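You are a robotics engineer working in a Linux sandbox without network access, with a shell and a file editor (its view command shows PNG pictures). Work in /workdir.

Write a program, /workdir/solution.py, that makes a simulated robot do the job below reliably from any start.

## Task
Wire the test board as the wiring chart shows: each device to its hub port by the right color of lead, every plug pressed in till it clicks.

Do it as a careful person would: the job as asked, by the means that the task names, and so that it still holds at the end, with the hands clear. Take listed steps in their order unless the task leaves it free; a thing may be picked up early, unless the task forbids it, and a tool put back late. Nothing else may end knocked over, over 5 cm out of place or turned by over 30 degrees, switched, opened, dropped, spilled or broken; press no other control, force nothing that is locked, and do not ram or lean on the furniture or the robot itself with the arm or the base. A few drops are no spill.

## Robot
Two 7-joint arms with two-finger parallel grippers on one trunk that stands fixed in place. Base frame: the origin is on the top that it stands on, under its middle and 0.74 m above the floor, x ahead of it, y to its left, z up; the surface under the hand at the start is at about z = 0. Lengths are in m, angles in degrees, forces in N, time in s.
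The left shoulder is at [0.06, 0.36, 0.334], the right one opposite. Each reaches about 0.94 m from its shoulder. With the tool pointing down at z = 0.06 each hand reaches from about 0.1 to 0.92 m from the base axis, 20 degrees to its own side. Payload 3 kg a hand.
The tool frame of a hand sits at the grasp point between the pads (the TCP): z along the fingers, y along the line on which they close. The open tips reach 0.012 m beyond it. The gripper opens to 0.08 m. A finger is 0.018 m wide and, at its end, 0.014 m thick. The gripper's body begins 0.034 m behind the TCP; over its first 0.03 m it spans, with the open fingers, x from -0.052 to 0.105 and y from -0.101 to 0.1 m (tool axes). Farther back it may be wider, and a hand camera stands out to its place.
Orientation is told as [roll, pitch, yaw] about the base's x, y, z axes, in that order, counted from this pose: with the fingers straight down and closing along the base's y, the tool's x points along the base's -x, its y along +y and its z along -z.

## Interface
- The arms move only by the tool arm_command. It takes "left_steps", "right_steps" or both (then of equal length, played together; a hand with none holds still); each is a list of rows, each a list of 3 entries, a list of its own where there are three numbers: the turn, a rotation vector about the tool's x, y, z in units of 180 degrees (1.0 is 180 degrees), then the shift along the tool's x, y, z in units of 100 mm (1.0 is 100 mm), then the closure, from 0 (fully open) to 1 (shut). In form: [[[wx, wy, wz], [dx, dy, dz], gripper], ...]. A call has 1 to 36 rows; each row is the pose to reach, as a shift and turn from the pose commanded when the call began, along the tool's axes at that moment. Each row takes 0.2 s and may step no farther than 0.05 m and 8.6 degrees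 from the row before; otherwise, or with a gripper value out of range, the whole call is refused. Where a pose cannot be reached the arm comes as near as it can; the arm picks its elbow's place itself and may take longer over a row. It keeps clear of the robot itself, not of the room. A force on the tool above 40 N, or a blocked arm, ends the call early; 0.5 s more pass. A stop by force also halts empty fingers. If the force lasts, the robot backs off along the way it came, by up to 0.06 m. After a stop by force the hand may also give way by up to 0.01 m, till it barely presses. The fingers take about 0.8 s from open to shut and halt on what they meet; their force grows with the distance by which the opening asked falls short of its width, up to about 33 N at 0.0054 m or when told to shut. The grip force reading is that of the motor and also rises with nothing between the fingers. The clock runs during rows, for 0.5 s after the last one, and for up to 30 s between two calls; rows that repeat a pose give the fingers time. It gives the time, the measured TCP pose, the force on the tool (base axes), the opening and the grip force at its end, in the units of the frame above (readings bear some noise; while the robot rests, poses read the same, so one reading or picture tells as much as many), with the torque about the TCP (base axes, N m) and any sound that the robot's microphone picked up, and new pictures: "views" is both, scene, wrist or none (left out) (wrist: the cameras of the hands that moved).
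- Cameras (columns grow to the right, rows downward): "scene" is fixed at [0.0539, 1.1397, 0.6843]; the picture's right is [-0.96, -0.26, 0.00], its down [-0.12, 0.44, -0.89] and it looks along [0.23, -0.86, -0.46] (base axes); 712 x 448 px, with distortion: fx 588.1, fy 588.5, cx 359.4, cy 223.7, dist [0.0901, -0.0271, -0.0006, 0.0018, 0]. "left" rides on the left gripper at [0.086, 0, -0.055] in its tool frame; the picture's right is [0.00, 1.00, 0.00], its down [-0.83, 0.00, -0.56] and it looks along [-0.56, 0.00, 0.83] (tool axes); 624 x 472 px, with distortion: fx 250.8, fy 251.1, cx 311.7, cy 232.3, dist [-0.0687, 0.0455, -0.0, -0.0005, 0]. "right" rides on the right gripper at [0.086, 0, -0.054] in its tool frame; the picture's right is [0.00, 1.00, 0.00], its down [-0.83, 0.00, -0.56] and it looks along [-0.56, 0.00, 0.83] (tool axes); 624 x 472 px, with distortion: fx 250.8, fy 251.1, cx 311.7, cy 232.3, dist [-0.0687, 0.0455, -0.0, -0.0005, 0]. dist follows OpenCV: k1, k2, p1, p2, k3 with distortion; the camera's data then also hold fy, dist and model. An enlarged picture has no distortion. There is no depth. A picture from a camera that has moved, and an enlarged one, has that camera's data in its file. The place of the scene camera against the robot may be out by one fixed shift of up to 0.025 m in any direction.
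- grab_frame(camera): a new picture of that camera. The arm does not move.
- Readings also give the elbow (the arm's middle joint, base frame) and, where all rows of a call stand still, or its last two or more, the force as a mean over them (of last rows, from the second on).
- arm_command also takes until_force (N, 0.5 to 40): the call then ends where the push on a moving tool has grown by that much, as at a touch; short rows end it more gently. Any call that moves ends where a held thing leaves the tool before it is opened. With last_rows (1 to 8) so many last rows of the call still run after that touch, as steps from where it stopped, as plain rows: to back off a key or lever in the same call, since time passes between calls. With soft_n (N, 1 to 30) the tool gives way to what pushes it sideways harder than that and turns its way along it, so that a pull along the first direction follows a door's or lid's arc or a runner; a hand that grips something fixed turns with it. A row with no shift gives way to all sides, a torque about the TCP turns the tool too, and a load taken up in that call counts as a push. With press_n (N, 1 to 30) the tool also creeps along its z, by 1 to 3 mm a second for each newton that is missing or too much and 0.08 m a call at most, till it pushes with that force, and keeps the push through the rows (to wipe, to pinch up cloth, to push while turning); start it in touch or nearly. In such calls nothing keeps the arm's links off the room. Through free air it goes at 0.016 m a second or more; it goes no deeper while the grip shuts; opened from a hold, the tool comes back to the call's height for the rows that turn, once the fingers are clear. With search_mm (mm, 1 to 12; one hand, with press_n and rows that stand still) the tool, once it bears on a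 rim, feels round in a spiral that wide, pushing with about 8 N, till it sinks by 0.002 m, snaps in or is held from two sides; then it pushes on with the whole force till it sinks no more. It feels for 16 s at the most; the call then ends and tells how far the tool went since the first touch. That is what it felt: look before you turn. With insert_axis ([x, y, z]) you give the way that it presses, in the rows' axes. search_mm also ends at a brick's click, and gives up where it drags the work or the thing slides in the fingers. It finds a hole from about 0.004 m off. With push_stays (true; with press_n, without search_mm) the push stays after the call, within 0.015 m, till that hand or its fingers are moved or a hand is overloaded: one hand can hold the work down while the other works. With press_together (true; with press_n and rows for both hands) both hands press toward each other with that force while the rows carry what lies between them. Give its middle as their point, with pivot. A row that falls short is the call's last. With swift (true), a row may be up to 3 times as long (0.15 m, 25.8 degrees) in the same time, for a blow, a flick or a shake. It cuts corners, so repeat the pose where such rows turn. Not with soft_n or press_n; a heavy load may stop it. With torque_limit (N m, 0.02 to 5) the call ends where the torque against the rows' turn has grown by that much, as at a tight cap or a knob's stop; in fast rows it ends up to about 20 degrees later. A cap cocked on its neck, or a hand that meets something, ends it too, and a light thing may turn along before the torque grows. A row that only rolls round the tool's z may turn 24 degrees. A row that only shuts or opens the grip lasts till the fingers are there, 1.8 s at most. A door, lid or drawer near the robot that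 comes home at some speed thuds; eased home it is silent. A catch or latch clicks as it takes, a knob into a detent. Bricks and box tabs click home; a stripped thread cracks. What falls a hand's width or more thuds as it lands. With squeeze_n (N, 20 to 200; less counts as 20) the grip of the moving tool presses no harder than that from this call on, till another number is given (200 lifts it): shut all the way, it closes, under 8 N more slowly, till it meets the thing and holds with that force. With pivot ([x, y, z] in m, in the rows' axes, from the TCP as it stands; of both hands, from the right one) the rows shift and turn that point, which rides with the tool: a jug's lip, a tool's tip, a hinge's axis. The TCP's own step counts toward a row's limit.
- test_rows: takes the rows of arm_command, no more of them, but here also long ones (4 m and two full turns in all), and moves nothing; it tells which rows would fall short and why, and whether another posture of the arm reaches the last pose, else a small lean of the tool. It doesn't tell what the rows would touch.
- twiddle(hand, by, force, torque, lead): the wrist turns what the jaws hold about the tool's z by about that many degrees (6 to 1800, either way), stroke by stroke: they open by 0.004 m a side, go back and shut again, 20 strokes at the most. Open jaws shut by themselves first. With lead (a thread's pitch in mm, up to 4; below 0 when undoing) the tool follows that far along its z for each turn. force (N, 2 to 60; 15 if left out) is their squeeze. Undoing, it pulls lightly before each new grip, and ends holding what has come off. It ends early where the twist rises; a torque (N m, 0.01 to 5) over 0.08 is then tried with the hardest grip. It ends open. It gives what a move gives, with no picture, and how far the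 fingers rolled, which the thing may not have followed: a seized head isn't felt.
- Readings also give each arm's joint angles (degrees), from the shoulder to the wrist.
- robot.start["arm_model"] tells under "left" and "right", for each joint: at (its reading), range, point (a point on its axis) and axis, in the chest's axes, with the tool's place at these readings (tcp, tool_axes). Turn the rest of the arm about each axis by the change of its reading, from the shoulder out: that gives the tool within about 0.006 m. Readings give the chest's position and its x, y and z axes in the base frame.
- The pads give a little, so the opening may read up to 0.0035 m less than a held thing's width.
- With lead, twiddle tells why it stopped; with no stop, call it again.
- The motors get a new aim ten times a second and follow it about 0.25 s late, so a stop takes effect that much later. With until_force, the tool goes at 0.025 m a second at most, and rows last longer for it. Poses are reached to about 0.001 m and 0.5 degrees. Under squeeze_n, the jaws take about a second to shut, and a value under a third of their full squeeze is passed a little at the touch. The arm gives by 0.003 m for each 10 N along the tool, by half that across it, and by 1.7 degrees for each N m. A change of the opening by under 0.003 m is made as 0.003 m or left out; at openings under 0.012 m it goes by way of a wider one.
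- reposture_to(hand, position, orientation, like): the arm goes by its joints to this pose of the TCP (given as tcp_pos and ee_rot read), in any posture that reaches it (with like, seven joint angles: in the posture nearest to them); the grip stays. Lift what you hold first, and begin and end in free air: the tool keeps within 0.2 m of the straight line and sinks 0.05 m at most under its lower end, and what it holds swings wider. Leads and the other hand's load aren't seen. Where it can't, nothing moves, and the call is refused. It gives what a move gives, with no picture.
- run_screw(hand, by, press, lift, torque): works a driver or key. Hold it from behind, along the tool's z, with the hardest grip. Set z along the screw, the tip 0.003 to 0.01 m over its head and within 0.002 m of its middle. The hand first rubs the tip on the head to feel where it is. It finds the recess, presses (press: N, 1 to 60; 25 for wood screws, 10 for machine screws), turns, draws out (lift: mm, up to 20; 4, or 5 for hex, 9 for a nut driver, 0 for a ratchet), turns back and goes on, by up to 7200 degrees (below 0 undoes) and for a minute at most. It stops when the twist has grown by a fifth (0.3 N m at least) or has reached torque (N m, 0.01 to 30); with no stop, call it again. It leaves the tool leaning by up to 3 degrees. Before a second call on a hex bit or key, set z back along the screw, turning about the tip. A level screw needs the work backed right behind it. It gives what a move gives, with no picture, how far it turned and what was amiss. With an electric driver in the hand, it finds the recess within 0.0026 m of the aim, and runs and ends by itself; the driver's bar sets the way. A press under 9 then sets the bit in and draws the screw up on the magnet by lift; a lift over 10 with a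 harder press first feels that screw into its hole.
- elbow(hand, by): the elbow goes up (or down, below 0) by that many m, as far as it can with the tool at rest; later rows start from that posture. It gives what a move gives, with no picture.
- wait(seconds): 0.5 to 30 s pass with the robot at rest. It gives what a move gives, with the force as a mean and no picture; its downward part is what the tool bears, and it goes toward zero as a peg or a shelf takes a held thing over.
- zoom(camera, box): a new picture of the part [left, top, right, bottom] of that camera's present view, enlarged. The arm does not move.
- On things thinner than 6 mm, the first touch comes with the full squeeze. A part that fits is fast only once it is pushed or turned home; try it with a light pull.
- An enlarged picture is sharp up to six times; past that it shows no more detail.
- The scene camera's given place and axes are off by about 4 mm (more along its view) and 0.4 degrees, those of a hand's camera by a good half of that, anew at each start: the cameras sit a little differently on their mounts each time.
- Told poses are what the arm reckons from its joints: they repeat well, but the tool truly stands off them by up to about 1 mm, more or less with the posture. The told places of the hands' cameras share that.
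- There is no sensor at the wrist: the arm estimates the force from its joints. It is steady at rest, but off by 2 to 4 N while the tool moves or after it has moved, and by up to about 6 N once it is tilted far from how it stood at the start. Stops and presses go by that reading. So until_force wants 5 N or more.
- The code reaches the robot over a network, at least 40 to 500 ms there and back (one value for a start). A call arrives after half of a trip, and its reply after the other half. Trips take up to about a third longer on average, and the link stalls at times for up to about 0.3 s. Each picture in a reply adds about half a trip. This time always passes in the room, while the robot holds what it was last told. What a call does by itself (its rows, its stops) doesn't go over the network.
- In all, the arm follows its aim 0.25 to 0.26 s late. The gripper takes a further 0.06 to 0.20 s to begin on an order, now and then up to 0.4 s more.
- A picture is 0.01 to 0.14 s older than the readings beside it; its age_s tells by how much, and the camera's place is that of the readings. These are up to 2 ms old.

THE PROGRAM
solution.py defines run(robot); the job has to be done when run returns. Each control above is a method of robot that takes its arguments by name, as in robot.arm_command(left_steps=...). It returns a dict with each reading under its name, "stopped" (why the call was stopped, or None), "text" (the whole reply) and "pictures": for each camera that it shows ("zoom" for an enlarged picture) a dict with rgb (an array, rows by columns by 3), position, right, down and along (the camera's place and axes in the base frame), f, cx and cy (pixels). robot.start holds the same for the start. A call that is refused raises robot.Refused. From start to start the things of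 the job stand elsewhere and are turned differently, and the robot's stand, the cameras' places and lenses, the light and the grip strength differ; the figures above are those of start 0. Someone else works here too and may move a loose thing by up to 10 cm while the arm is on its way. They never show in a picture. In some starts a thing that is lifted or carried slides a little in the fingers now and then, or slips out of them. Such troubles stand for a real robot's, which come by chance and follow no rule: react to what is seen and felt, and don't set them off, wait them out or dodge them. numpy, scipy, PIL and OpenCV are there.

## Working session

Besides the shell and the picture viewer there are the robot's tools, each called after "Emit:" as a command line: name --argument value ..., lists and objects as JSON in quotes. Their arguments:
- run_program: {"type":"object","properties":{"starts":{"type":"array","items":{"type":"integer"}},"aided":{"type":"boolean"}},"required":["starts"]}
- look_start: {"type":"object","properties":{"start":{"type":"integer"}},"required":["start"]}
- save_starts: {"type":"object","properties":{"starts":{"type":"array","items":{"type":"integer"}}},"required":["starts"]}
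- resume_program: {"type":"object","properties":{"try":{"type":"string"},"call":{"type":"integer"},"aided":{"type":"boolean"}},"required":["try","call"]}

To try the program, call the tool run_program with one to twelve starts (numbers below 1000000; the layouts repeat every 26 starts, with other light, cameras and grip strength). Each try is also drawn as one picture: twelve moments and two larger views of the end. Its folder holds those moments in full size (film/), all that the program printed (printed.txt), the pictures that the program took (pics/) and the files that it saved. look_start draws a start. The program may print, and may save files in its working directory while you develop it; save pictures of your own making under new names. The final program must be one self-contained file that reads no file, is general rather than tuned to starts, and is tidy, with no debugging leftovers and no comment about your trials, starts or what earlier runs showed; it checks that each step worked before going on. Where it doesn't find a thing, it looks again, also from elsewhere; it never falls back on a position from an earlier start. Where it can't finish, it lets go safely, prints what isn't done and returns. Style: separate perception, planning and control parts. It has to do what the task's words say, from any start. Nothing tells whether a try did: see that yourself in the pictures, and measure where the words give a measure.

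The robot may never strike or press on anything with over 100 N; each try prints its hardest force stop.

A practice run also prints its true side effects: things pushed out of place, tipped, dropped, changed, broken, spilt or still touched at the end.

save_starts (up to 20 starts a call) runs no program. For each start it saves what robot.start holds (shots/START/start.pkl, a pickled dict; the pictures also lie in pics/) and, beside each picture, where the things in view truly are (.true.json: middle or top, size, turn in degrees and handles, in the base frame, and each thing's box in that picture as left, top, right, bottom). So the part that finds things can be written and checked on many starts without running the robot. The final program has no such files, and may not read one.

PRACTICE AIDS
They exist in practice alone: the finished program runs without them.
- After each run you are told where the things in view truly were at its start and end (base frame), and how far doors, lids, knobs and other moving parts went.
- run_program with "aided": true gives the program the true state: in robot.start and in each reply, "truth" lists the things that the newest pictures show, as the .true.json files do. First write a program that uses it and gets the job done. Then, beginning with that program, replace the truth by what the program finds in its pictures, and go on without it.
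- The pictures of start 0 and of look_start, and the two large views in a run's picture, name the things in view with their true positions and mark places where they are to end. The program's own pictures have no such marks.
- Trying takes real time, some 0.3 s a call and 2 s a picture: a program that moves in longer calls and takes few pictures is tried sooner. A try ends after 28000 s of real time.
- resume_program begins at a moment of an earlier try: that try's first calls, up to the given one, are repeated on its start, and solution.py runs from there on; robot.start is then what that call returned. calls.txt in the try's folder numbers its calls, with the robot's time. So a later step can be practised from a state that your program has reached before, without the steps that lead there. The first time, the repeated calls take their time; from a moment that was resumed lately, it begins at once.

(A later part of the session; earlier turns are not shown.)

```bash
cd /workdir && cat src/d_planning.py src/e_planner.py
```

```text
# ======================================================================================
# Planning: the arms' kinematics, what is in the way, and the choice of poses and routes
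# ======================================================================================

class Arm:
    """One arm's kinematics, and its shape as balls (x, y, z, radius)."""

    # Per joint (modified Denavit-Hartenberg): length, offset, twist.
    LINKS = ((0, 0.333, 0), (0, 0, -90), (0, 0.316, 90), (0.0825, 0, 90), (-0.0825, 0.384, -90), (0, 0, 90), (0.088, 0, 90))
    FOOT = np.array([[0, 0, 0.02, 0.078], [0, 0, 0.09, 0.07], [0, 0, 0.16, 0.062], [0, 0, 0.23, 0.062],
                     [-0.07, 0.03, 0.03, 0.075], [-0.07, -0.03, 0.03, 0.075]])
    # Per ball: the frame that it rides on (7 is the tool's), its place there and its radius.
    UPPER_ARM = ((0, 0, -0.07, 0, 0.06), (0, 0, 0, 0, 0.065), (1, 0, 0, 0.07, 0.06), (1, 0, -0.1, 0, 0.06),
                 (1, 0, -0.17, 0, 0.06), (2, 0, 0, -0.08, 0.06), (2, 0.08, 0.05, 0, 0.06), (3, 0, 0, 0.05, 0.06))
    FOREARM = ((3, -0.08, 0.08, 0, 0.06), (4, 0, 0, -0.23, 0.06), (4, 0, 0.05, -0.17, 0.05), (4, 0, 0.085, -0.09, 0.035))
    WRIST = ((4, 0, 0.075, 0, 0.055), (5, 0, 0, 0.005, 0.055), (5, 0.088, 0.03, 0, 0.05), (5, 0.088, -0.02, 0, 0.05),
             (6, 0, 0, 0.075, 0.048), (6, 0.05, 0.05, 0.085, 0.028))
    HAND = (tuple((7, 0, y, z, 0.029) for y in np.linspace(-0.076, 0.076, 6) for z in (-0.061, -0.08))
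            + ((7, -0.036, 0, -0.05, 0.019), (7, -0.036, 0, -0.072, 0.019), (7, 0.05, 0, -0.095, 0.017),
               (7, 0.093, 0, -0.065, 0.019)))
    SHAPE = np.array(UPPER_ARM + FOREARM + WRIST + HAND)
    NEAR_SHOULDER, FROM_WRIST = len(UPPER_ARM), len(UPPER_ARM + FOREARM)

    def __init__(self, hand, start):
        model = start["arm_model"][hand]
        mirror = 1 if hand == "right" else -1
        self.signs = np.array([mirror, 1, mirror, -1, mirror, -1, mirror])
        self.zeros = np.array([0, 0, 0, 0, 0, 180, 45 * mirror])
        self.low, self.high = np.array(model["range"], float).T
        self.base = np.add(start["chest position"], model["point"][0]) - self.LINKS[0][1] * UP
        self.flange = pose_of(turn(UP, 180 - 45 * mirror), 0.207 * UP)
        self.foot = self.FOOT + np.append(self.base, 0)

    def frames(self, joints):
        """The frames of the seven joints and of the tool, for each row of joint angles."""
        angles = np.radians(np.atleast_2d(joints) * self.signs + self.zeros)
        frame, frames = pose_of(np.eye(3), self.base), []
        for (length, offset, twist), cos, sin in zip(self.LINKS, np.cos(angles).T, np.sin(angles).T):
            spin = np.tile(np.eye(4), (len(angles), 1, 1))
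            spin[:, 0, 0], spin[:, 0, 1], spin[:, 1, 0], spin[:, 1, 1], spin[:, 2, 3] = cos, -sin, sin, cos, offset
            cos, sin = np.cos(np.radians(twist)), np.sin(np.radians(twist))
            frame = frame @ np.array([[1, 0, 0, length], [0, cos, -sin, 0], [0, sin, cos, 0], [0, 0, 0, 1]]) @ spin
            frames.append(frame)
        return np.stack(frames + [frame @ self.flange], axis=1)

    def tool(self, joints):
        poses = self.frames(joints)[:, 7]
        return poses if np.ndim(joints) == 2 else poses[0]

    def balls(self, joints):
        frames = self.frames(joints)[:, self.SHAPE[:, 0].astype(int)]
        centres = np.einsum("nkij,kj->nki", frames[..., :3, :3], self.SHAPE[:, 1:4]) + frames[..., :3, 3]
        return np.concatenate([centres, np.broadcast_to(self.SHAPE[:, 4:], (*centres.shape[:2], 1))], axis=-1)

    def sweep(self, start, goal, stride=0.025, degrees=6):
        """The tool's poses, a stride apart, while the joints go evenly from start to goal."""
        poses = self.tool(np.linspace(start, goal, 11))
        steps = [pose_step(a, b) for a, b in zip(poses, poses[1:])]
        most = max(max(np.degrees(np.linalg.norm(spin)) / degrees, np.linalg.norm(shift) / stride) for spin, shift in steps)
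        return self.tool(np.linspace(start, goal, int(10 * most) + 2))[1:]

    def solve(self, poses, seeds, rounds=25):
        """Joint angles for tool poses, with joint 3 kept as in the seed; and which are reached."""
        joints, free = np.array(seeds, float), [0, 1, 3, 4, 5, 6]
        for _ in range(rounds):
            frames = self.frames(joints)
            tool = frames[:, 7]
            spin = Rotation.from_matrix(poses[:, :3, :3] @ tool[:, :3, :3].swapaxes(1, 2)).as_rotvec()
            error = np.hstack([poses[:, :3, 3] - tool[:, :3, 3], 0.3 * spin])
            axes = frames[:, free][..., :3, 2] * self.signs[free, None]
            levers = tool[:, None, :3, 3] - frames[:, free][..., :3, 3]
            slopes = np.concatenate([np.cross(axes, levers), 0.3 * axes], axis=2)
            step = np.linalg.solve(slopes @ slopes.swapaxes(1, 2) + 1e-4 * np.eye(6), slopes @ error[..., None])[..., 0]
            joints[:, free] += np.degrees(step) / np.maximum(np.abs(step).max(axis=1, keepdims=True) / 0.4, 1)
            joints = np.clip(joints, self.low + 3, self.high - 3)
        return joints, np.linalg.norm(error, axis=1) < 0.0005

    def postures(self, poses, swivels=(0,)):
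        """Elbow-up postures that reach the poses: the index of each one's pose, and its joints."""
        index, swivel, wrap = (grid.ravel() for grid in np.meshgrid(np.arange(len(poses)), swivels, (-90, 90)))
        poses = np.asarray(poses)[index]
        outward = poses[:, :3, 3] - 0.2 * poses[:, :3, 2] - self.base
        seeds = np.tile([0.0, 10, 0, 120, 0, 50, 0], (len(index), 1))
        seeds[:, 0] = self.signs[0] * np.degrees(np.arctan2(outward[:, 1], outward[:, 0])) - swivel
        seeds[:, 2] = swivel
        twist = Rotation.from_matrix(self.tool(seeds)[:, :3, :3].swapaxes(1, 2) @ poses[:, :3, :3]).as_quat()
        roll = self.signs[6] * 2 * np.degrees(np.arctan2(twist[:, 2], twist[:, 3]))
        middle = (self.low[6] + self.high[6]) / 2 + wrap / 3
        seeds[:, 6] = np.clip((roll - middle + 180) % 360 - 180 + middle, self.low[6] + 5, self.high[6] - 5)
        _, distinct = np.unique(np.column_stack([index, np.round(seeds)]), axis=0, return_index=True)
        joints, reached = self.solve(poses[distinct], seeds[distinct])
        return index[distinct][reached], joints[reached]

    def strain(self, joints):
        """A cost that grows near the joints' limits and with a folded or stretched arm."""
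        room = np.minimum(joints - self.low, self.high - joints)
        elbow, wrist = joints[..., 3], joints[..., 5]
        return (np.sum(np.maximum(1 - room / 22, 0) ** 2, axis=-1) * 3 + np.maximum((elbow - 148) / 10, 0) ** 2
                + np.maximum((50 - elbow) / 20, 0) ** 2 + np.maximum((15 - wrist) / 12, 0) ** 2
                + np.abs(joints[..., 2]) / 100 + (joints[..., 4] / 130) ** 2)


def finger_balls(opening):
    return np.array([[0, side * (opening / 2 + out), z, radius] for side in (-1, 1) for out, z, radius in
                     ((0.007, 0.003, 0.009), (0.009, -0.010, 0.0105), (0.012, -0.024, 0.0125))])


def carried(poses, shape):
    """Balls given in tool axes, for each of the tool's poses."""
    centres = shape[:, :3] @ poses[:, :3, :3].swapaxes(1, 2) + poses[:, None, :3, 3]
    return np.concatenate([centres, np.broadcast_to(shape[:, 3:], (len(poses), len(shape), 1))], axis=-1)


def gap_between(a, b):
    """The least distance between two sets of balls."""
    if a.shape[-2] == 0 or b.shape[-2] == 0:
        return np.full(a.shape[:-2], np.inf)
    p, q = a[..., :3], b[..., :3]
    squares = np.sum(p * p, -1)[..., None] + np.sum(q * q, -1)[..., None, :] - 2 * p @ q.swapaxes(-1, -2)
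    return np.min(np.sqrt(np.maximum(squares, 0)) - a[..., 3:] - b[..., None, :, 3], axis=(-1, -2))


def box_distance(points, boxes):
    low, high = np.moveaxis(np.array(boxes), 1, 0)
    outside = np.maximum(low - points[..., None, :], points[..., None, :] - high)
    return np.min(np.linalg.norm(np.maximum(outside, 0), axis=-1) + np.minimum(outside.max(axis=-1), 0), axis=-1)


class Bench:
    """What is known of the bench and of the things on it."""

    WALL = 0.77
    TOP = ((-0.05, -0.62), (0.74, 0.62))
    POST = np.array([[0.03, 0, 0.02, 0.052], [0.03, 0, 0.1, 0.05], [0.02, 0, 0.19, 0.04], [0.0, 0, 0.27, 0.04],
                     [-0.03, 0, 0.35, 0.04], [-0.05, 0, 0.43, 0.04], [-0.07, 0, 0.51, 0.04]])

    def __init__(self):
        self.board = None
        self.chart = None
        self.bins = np.zeros((0, 3))
        self.seated = {}  # hole -> colour
        self.loose = {colour: [] for colour in LEAD_HUES}
        self.cables = {colour: np.zeros((0, 3)) for colour in LEAD_HUES}

    def seated_plug(self, hole):
        return Plug(self.board.holes[hole] - PIN_LENGTH * UP, -UP)

    def cable_exit(self, hole):
        return self.seated_plug(hole).at(PLUG_LENGTH)

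    def has_room_for(self, points):
        """Whether points lie over the bench top, and not where the bins stand."""
        on_top = np.all((points[..., :2] > self.TOP[0]) & (points[..., :2] < self.TOP[1]), axis=-1)
        return on_top & (gap_between(balls(flat(points), 0)[:, None], balls(flat(self.bins), 0)) > 0.02).reshape(on_top.shape)

    def height_under(self, points):
        """The height of the table, or of the board, under each of the points."""
        local = unplace(self.board.pose, points)[..., None, :2]
        low, high = np.moveaxis(np.array((Board.PLATE, Board.HUB) + Board.DEVICES), 1, 0)
        over = np.all((local >= low[:, :2]) & (local <= high[:, :2]), axis=-1)
        return np.max(over * (high[:, 2] + Board.FACE_HEIGHT), axis=-1)

    def arches(self):
        """Balls around where the cables of finished leads stand."""
        ends = [[self.cable_exit(hole) for hole in self.seated if self.seated[hole] == colour] for colour in LEAD_HUES]
        tops = [a + share * (b - a) + 0.07 * UP for a, b in (pair for pair in ends if len(pair) == 2)
                for share in (0.1, 0.5, 0.9)]
        return balls(tops, 0.04)

    def clearance(self, shape):
        """The least distance from each set of balls to anything firm, the table aside."""
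        points, radii = shape[..., :3], shape[..., 3]
        distances = [self.WALL - points[..., 0]]
        if self.board is not None:
            boxes = (Board.PLATE, Board.HUB) + Board.DEVICES + Board.KNOBS
            distances.append(box_distance(unplace(self.board.pose, points), boxes))
        if self.chart is not None:
            x, y, z = np.moveaxis(unplace(self.chart.pose, points), -1, 0)
            outside = np.stack([(Chart.LEAN * z - Chart.HALF_DEPTH - x) / np.hypot(1, Chart.LEAN),
                                np.abs(y) - Chart.HALF_WIDTH, z - Chart.HEIGHT])
            distances.append(np.maximum(outside.max(axis=0), np.linalg.norm(np.maximum(outside[:2], 0), axis=0) - 1e-3))
        firm = np.vstack([self.POST, balls(self.bins, 0.025)] + [self.seated_plug(hole).balls() for hole in self.seated])
        return np.minimum(np.min(np.min(distances, axis=0) - radii, axis=-1), gap_between(shape, firm))


WIDE, NARROW = 0.036, 0.024  # openings of the fingers
NUT_GRIP, BODY_GRIP = 0.011, 0.035  # how far behind its tip the two hands hold a plug
PICK_STANDOFF, TAKE_STANDOFF, HOLE_STANDOFF = 0.12, 0.07, 0.06
TETHER = 0.22  # how far a hand may take a plug from the cable exit of its seated mate
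HANGING = 0.335  # how far the lower tip of a hanging lead lies under the hand
PARKED = np.array([-47.0, -40, 0, 120, 0, 100, -45])
UPRIGHT = Plug(BODY_GRIP * UP, UP)  # a plug as the taking hand holds it, in tool axes


@dataclass
class Reach:
    """A way for an arm to reach a pose; it goes the last stretch straight, from `ready`."""
    hand: str
    pose: np.ndarray
    joints: np.ndarray
    ready: np.ndarray
    cost: float
    opening: float = WIDE


@dataclass
class Load:
    """What a hand carries: a plug in tool axes, with the rest of its lead hanging or tied."""
    plug: Plug
    hanging: bool = False
    anchor: np.ndarray = None


def taking_pose(plug, giver_pose):
    """Where a hand must be to take a plug over from behind, with its camera toward the giver."""
    fingers = giver_pose[:3, 2]
    along = unit(plug.axis - max(plug.axis @ fingers - 0.05, 0) * fingers)
    return pose_of(axes_from(along, -fingers), plug.at(BODY_GRIP))


def pose_for(held, plug, side):
    """The tool pose that brings a held plug to a place, with the tool's x toward `side`."""
    rotation = axes_from(plug.axis, side) @ axes_from(held.axis, [1, 0, 0]).T
    return pose_of(rotation, plug.tip - rotation @ held.tip)


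class Planner:
    def __init__(self, start, bench):
        self.arms = {hand: Arm(hand, start) for hand in HANDS}
        self.bench = bench

    def shape(self, hand, joints, opening=WIDE):
        arm, joints = self.arms[hand], np.atleast_2d(joints)
        return np.concatenate([arm.balls(joints), carried(arm.tool(joints), finger_balls(opening))], axis=1)

    def clearance(self, hand, joints, other_joints=PARKED, opening=WIDE, load=None):
        """For each posture, how far the arm and its load keep from the bench and the robot."""
        arm, other = self.arms[hand], self.arms[OTHER[hand]]
        shape, tool = self.shape(hand, joints, opening), arm.tool(joints)
        robot = np.vstack([other.foot, self.shape(OTHER[hand], other_joints)[0]])
        gaps = [np.min((shape[..., 2] - shape[..., 3])[:, :len(Arm.SHAPE)], axis=1)]
        if load is not None:
            shape = np.concatenate([shape, carried(tool, load.plug.balls())], axis=1)
        if load is not None and load.hanging:
            lead = carried(tool, balls([[-0.04, 0, 0]] * 4, 0.025)) - np.outer([0.1, 0.18, 0.25, HANGING - 0.02], [0, 0, 1, 0])
            gaps += [gap_between(lead, self.bench.arches()) + 0.01, lead[:, -1, 2] - 0.02]
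            shape = np.concatenate([shape, lead], axis=1)
        outer = shape[:, Arm.FROM_WRIST:]
        gaps += [self.bench.clearance(shape[:, 3:]), gap_between(shape[:, 3:], robot), gap_between(outer, arm.foot),
                 gap_between(outer, shape[:, :Arm.NEAR_SHOULDER])]
        return np.min(gaps, axis=0)

    def reaches(self, hand, poses, costs, standoff=0.0, least=0.02, opening=WIDE, load=None, swivels=(0,), other=PARKED):
        """The ways to reach any of the poses from this far back along the tool, the best first."""
        arm, poses = self.arms[hand], np.reshape(poses, (-1, 4, 4))
        index, joints = arm.postures(poses, swivels)
        if len(index) == 0:
            return []
        ready, reached = arm.solve(np.array([backed_off(pose, standoff) for pose in poses[index]]), joints, 8)
        near, far = (self.clearance(hand, posture, other, opening, load) for posture in (joints, ready))
        cost = (np.broadcast_to(costs, len(poses))[index] + np.maximum(arm.strain(joints), arm.strain(ready))
                + 2 * np.maximum(1 - (np.minimum(near, far) - least) / 0.015, 0) ** 2)
        usable = reached & (np.minimum(near, far) >= least) & (np.abs(ready - joints).max(axis=1) < 45)
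        return [Reach(hand, poses[index[i]], joints[i], ready[i], cost[i], opening) for i in np.argsort(cost) if usable[i]]

    def route(self, hand, start, goal, other_joints, load=None):
        """Postures that lead from start to goal when the joints go evenly from each to the next."""
        arm = self.arms[hand]
        shares = np.linspace(0, 1, 33)[:, None]
        even, swell = start + shares * (goal - start), np.sin(np.pi * shares)
        ends = arm.tool(even[[0, -1]])[:, :3, 3]
        least = min(0.015, self.clearance(hand, even[[0, -1]], other_joints, load=load).min() - 0.004)

        def cost(path):
            tool = arm.tool(path)[:, :3, 3]
            gaps = self.clearance(hand, path, other_joints, load=load)
            stretch = np.zeros(len(path)) if load is None or load.anchor is None else np.linalg.norm(tool - load.anchor, axis=1)
            if (gaps.min() < least or stretch.max() > max(TETHER, stretch[0], stretch[-1]) + 0.01
                    or tool[:, 2].min() < min(0.1, ends[:, 2].min() - 0.005) or np.abs(tool[:, 1]).max() > 0.68):
                return np.inf
            brushes = gap_between(self.shape(hand, path)[:, Arm.FROM_WRIST:], self.bench.arches())
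            return (np.linalg.norm(np.diff(tool, axis=0), axis=1).sum() + np.abs(np.diff(path, axis=0)).max(axis=1).sum() / 500
                    + 3 * np.mean(np.maximum(1 - gaps / 0.05, 0) ** 2) + np.mean(np.maximum(0.5 - brushes / 0.04, 0)))

        paths = [even]
        for bulge in product((0, 0.08), (0,), (0, 0.06, 0.14)):
            poses = arm.tool(even)
            poses[:, :3, 3] = ends[0] + shares * (ends[1] - ends[0]) + swell * bulge
            path, reached = arm.solve(poses, even, 10)
            if reached[1:-1].all() and np.abs(np.diff(path, axis=0)).max() < 20:
                paths.append(np.vstack([start, path[1:-1], goal]))
        costs = [cost(path) for path in paths]
        dice = np.random.default_rng(0)
        while len(paths) < 300 and (np.isinf(min(costs)) or 10 < len(paths) < 40):
            detour = dice.normal(0, 8 + len(paths) / 10, 7) * [1, 1, 0.5, 1, 1, 1, 1] * swell ** dice.uniform(0.6, 1.4)
            paths.append(np.clip(even + detour, np.minimum(arm.low + 3, even), np.maximum(arm.high - 3, even)))
            costs.append(cost(paths[-1]))
        if np.isinf(min(costs)):
            raise Trouble(f"no clear route for the {hand} arm")
        path = paths[int(np.argmin(costs))]
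        return self.corners(hand, path, np.clip(0.4 * self.clearance(hand, path, other_joints, load=load), 0.004, 0.05 if load is None else 0.02))

    def corners(self, hand, path, leeway):
        """As few of a path's postures as keep the arm within the leeway of that path."""
        arm, kept = self.arms[hand], [0]
        centres, tool = arm.balls(path)[..., :3], arm.tool(path)[:, :3, 3]
        while kept[-1] < len(path) - 1:
            first = kept[-1]
            for last in range(len(path) - 1, first, -1):
                part, count = slice(first, last + 1), last - first + 1
                off = np.linalg.norm(arm.balls(np.linspace(path[first], path[last], count))[..., :3] - centres[part], axis=2)
                bow = np.linalg.norm(np.linspace(tool[first], tool[last], count) - tool[part], axis=1).max()
                sag = min(tool[first, 2], tool[last, 2]) - tool[part, 2].min()
                if np.all(off.max(axis=1) <= leeway[part]) and bow < 0.12 and sag < 0.02:
                    break
            kept.append(last)
        return path[kept[1:]]

    def grasps(self, hand, colour, plug, any_way=False):
        """Ways to pick a plug up by its nut.  With any_way, also ways that only serve to shift it."""
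        bench = self.bench
        others = [other.balls() for plugs in bench.loose.values() for other in plugs
                  if np.linalg.norm(other.middle - plug.middle) > 0.01]
        others = np.vstack([np.zeros((0, 4))] + others)
        cables = balls(np.vstack(list(bench.cables.values())), CABLE_RADIUS)
        forward = unit(flat(plug.axis))
        grip = plug.at(0.024 if any_way else NUT_GRIP)
        skews = (0, -30, 30, -60, 60, 180, -150, 150, -120, 120) if any_way else (0, -14, 14)
        found = []
        for opening, aside in ((0.05, 0),) if any_way else ((WIDE, 0), (NARROW, 0), (NARROW, 0.003), (NARROW, -0.003)):
            fingers = finger_balls(opening)
            swept = balls([[x, y, 0.006] for x in (-0.006, 0.006) for y in np.linspace(-1, 1, 9) * (opening / 2 + 0.011)], 0.005)
            poses, costs = [], []
            for skew, lean in product(skews, (0, 11, 22, -6)):
                rotation = axes_from(-UP, turn(UP, skew) @ forward) @ turn([0, 1, 0], -lean)
                depth = 0.012 * abs(rotation[2, 2]) + 0.009 * abs(rotation[2, 0])
                floor = bench.height_under(grip + box_grid([-0.02, -0.02, 0], [0.02, 0.02, 0], 0.02)).max()
                pose = pose_of(rotation, grip + aside * rotation[:, 1] - 0.006 * rotation[:, 2])
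                pose = shifted(pose, max(floor + 0.0015 + depth - pose[2, 3], 0) * UP)
                snags = gap_between(carried(pose[None], swept), cables)[0] < 0
                if snags:
                    pose = shifted(pose, np.clip(floor + 0.0045 + depth - pose[2, 3], 0, 0.003) * UP)
                room = gap_between(carried(pose[None], fingers), others)[0]
                if room > -0.004 and unplace(pose, grip)[2] < 0.0115:
                    poses.append(pose)
                    costs.append((lean / (20 if lean > 0 else 6)) ** 2 + abs((skew + 90) % 180 - 90) / 7 + 4 * snags
                                 + (opening == NARROW) * 0.5 + abs(aside) * 200 + max(1 - room / 0.004, 0) * 2)
            if poses:
                found += self.reaches(hand, poses, costs, PICK_STANDOFF, 0.003, opening, swivels=(0, -30, 30))
        return sorted(found, key=lambda reach: reach.cost)

    def lifts(self, hand, grasp, held):
        """Postures in which a lead that was picked up hangs free."""
        inward = unit(flat(self.bench.board.middle - grasp.pose[:3, 3]))
        steps = list(product((0, 0.06, 0.12, 0.2), (0, 0.06, 0.12), (0.41, 0.47, 0.55)))
        poses = [pose_of(grasp.pose[:3, :3], flat(grasp.pose[:3, 3]) + inward * a + [b, 0, z]) for a, b, z in steps]
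        found = self.reaches(hand, poses, [10 * (a + b + z) for a, b, z in steps], load=Load(held, hanging=True),
                             swivels=(grasp.joints[2],))
        return [reach for reach in found if abs(reach.joints[6] - grasp.joints[6]) < 100]

    def handovers(self, giver, start, load):
        """Pairs of reaches that bring the two hands together in a V, the best first."""
        taker, board = OTHER[giver], self.bench.board
        across = np.array([0.0, 1.0 if taker == "left" else -1.0, 0.0])
        if load.anchor is None:
            places = [np.array(place_) for place_ in product((0.32, 0.4), (-0.06, 0.0, 0.06), (0.48, 0.57))]
        else:
            aims = product((0.0, 0.3, 0.6), (-0.35, 0.0, 0.35), (1.0,))
            places = [load.anchor + (TETHER - 0.015) * unit(aim) for aim in aims]
        poses, costs = [], []
        for position, swing, lean, slope in product(places, (-25, 0, 25), (0, 18, 36), (32, 45, 58)):
            frame = turn(UP, swing) @ turn([0, 1, 0], lean)
            axis = frame @ (-np.cos(np.radians(slope)) * across - np.sin(np.radians(slope)) * UP)
            fingers = axes_from(axis, frame @ -UP)
            rotation = fingers @ axes_from(load.plug.axis, UP).T
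            pose = pose_of(rotation, position)
            hang = -UP if load.anchor is None else unit(load.anchor - place(pose, load.plug.at(PLUG_LENGTH + 0.03)))
            poses.append(pose)
            costs.append((fingers[:, 1] @ hang / 0.25) ** 2 + max(hang @ axis - 0.75, 0) * 6
                         + np.linalg.norm(position - board.middle) * 2)
        givings = self.reaches(giver, poses, costs, 0.0, 0.025, load=load)
        givings = sorted(givings, key=lambda reach: reach.cost + np.abs(reach.joints - start).max() / 200)[:150]
        takings = [taking_pose(load.plug.placed(giving.pose), giving.pose) for giving in givings]
        pairs = []
        for taking in self.reaches(taker, takings, 0.0, TAKE_STANDOFF, 0.025) if takings else []:
            giving = givings[int(np.argmin([np.abs(pose - taking.pose).sum() for pose in takings]))]
            a, b = self.shape(giver, giving.joints), self.shape(taker, taking.joints)
            gap = min(gap_between(a[:, :-len(Arm.HAND) - 6], b)[0], gap_between(a, b[:, :-len(Arm.HAND) - 6])[0])
            brush = gap_between(np.concatenate([a, b], axis=1), self.bench.arches())[0]
            if gap > 0.02:
                pairs.append((giving.cost + taking.cost + max(1 - brush / 0.03, 0), giving, taking))
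        return [pair[1:] for pair in sorted(pairs, key=lambda pair: pair[0])]

    def insertions(self, hand, hole, toward, held=UPRIGHT):
        """Ways to press a held plug into a hole with its cable leaving about `toward` a point."""
        seat = self.bench.seated_plug(hole)
        sides = [heading(self.bench.board.yaw + yaw) for yaw in range(0, 360, 15)]
        turns = np.array([angle_between(-side, flat(toward - seat.tip)) for side in sides])
        poses = np.array([pose_for(held, seat, side) for side in sides])
        return self.reaches(hand, poses[turns < 115], (turns[turns < 115] / 50) ** 2, HOLE_STANDOFF, 0.002, NARROW)

    def landing_spots(self, colour, hole):
        """Places where the loose plug of a lead may be laid down, with what each costs."""
        bench, spots = self.bench, []
        others = np.vstack([balls(bench.cables[other], 0) for other in LEAD_HUES if other != colour]
                           + [plug.balls() for other in LEAD_HUES if other != colour for plug in bench.loose[other]])
        for yaw, distance in product(range(100, 261, 10), (0.17, 0.21)):
            away = heading(bench.board.yaw + yaw)
            plug = Plug(flat(bench.board.holes[hole]) + distance * away + PLUG_RADIUS * UP, away)
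            room = min(bench.clearance(plug.balls()), gap_between(plug.balls(), np.vstack([arm.foot for arm in self.arms.values()])))
            if room < 0.015 or plug.tip[0] < 0.07:
                continue
            hands = [pose_of(axes_from(-UP, turn(UP, skew) @ away), plug.at(NUT_GRIP) + 0.006 * UP) for skew in (-30, 0, 30)]
            best = np.full(len(hands), 8.0)
            for reach in (reach for hand in HANDS for reach in self.reaches(hand, hands, 0.0, PICK_STANDOFF, 0.003)):
                k = int(np.argmin([np.abs(pose - reach.pose).sum() for pose in hands]))
                best[k] = min(best[k], reach.cost)
            crowding = max(1 - gap_between(plug.balls(), others) / 0.06, 0)
            spots.append((plug, best.mean() + 6 * crowding + 2 * max(1 - room / 0.05, 0)))
        return sorted(spots, key=lambda spot: spot[1])

    def landings(self, hand, hole, spots, held=UPRIGHT):
        """Ways to lay the hanging plug down while taking the held one to its hole, the best first.

        Each is a path of postures and the insertion that it leads to.
        """
        arm, found = self.arms[hand], []
        for spot, spot_cost in spots[:6]:
            for insertion in self.insertions(hand, hole, spot.tip, held)[:4]:
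                end = backed_off(insertion.pose, HOLE_STANDOFF)
                over = flat(spot.tip + 0.04 * insertion.pose[:3, 0] - end[:3, 3])
                course = ((1, HANGING + 0.05), (1, HANGING - 0.005), (0.7, HANGING - 0.03), (0.35, HANGING - 0.085), (0.1, 0.18))
                poses = np.array([shifted(end, share * over + (z - end[2, 3]) * UP) for share, z in course])
                path, reached = arm.solve(poses, np.tile(insertion.ready, (len(poses), 1)))
                path = np.vstack([path, insertion.ready])
                room = self.clearance(hand, path, load=Load(held)).min()
                if reached.all() and room > 0.015 and np.abs(np.diff(path, axis=0)).max() < 50:
                    found.append((spot_cost + insertion.cost + arm.strain(path).max() / 2, path, insertion))
        return sorted(found, key=lambda landing: landing[0])
```

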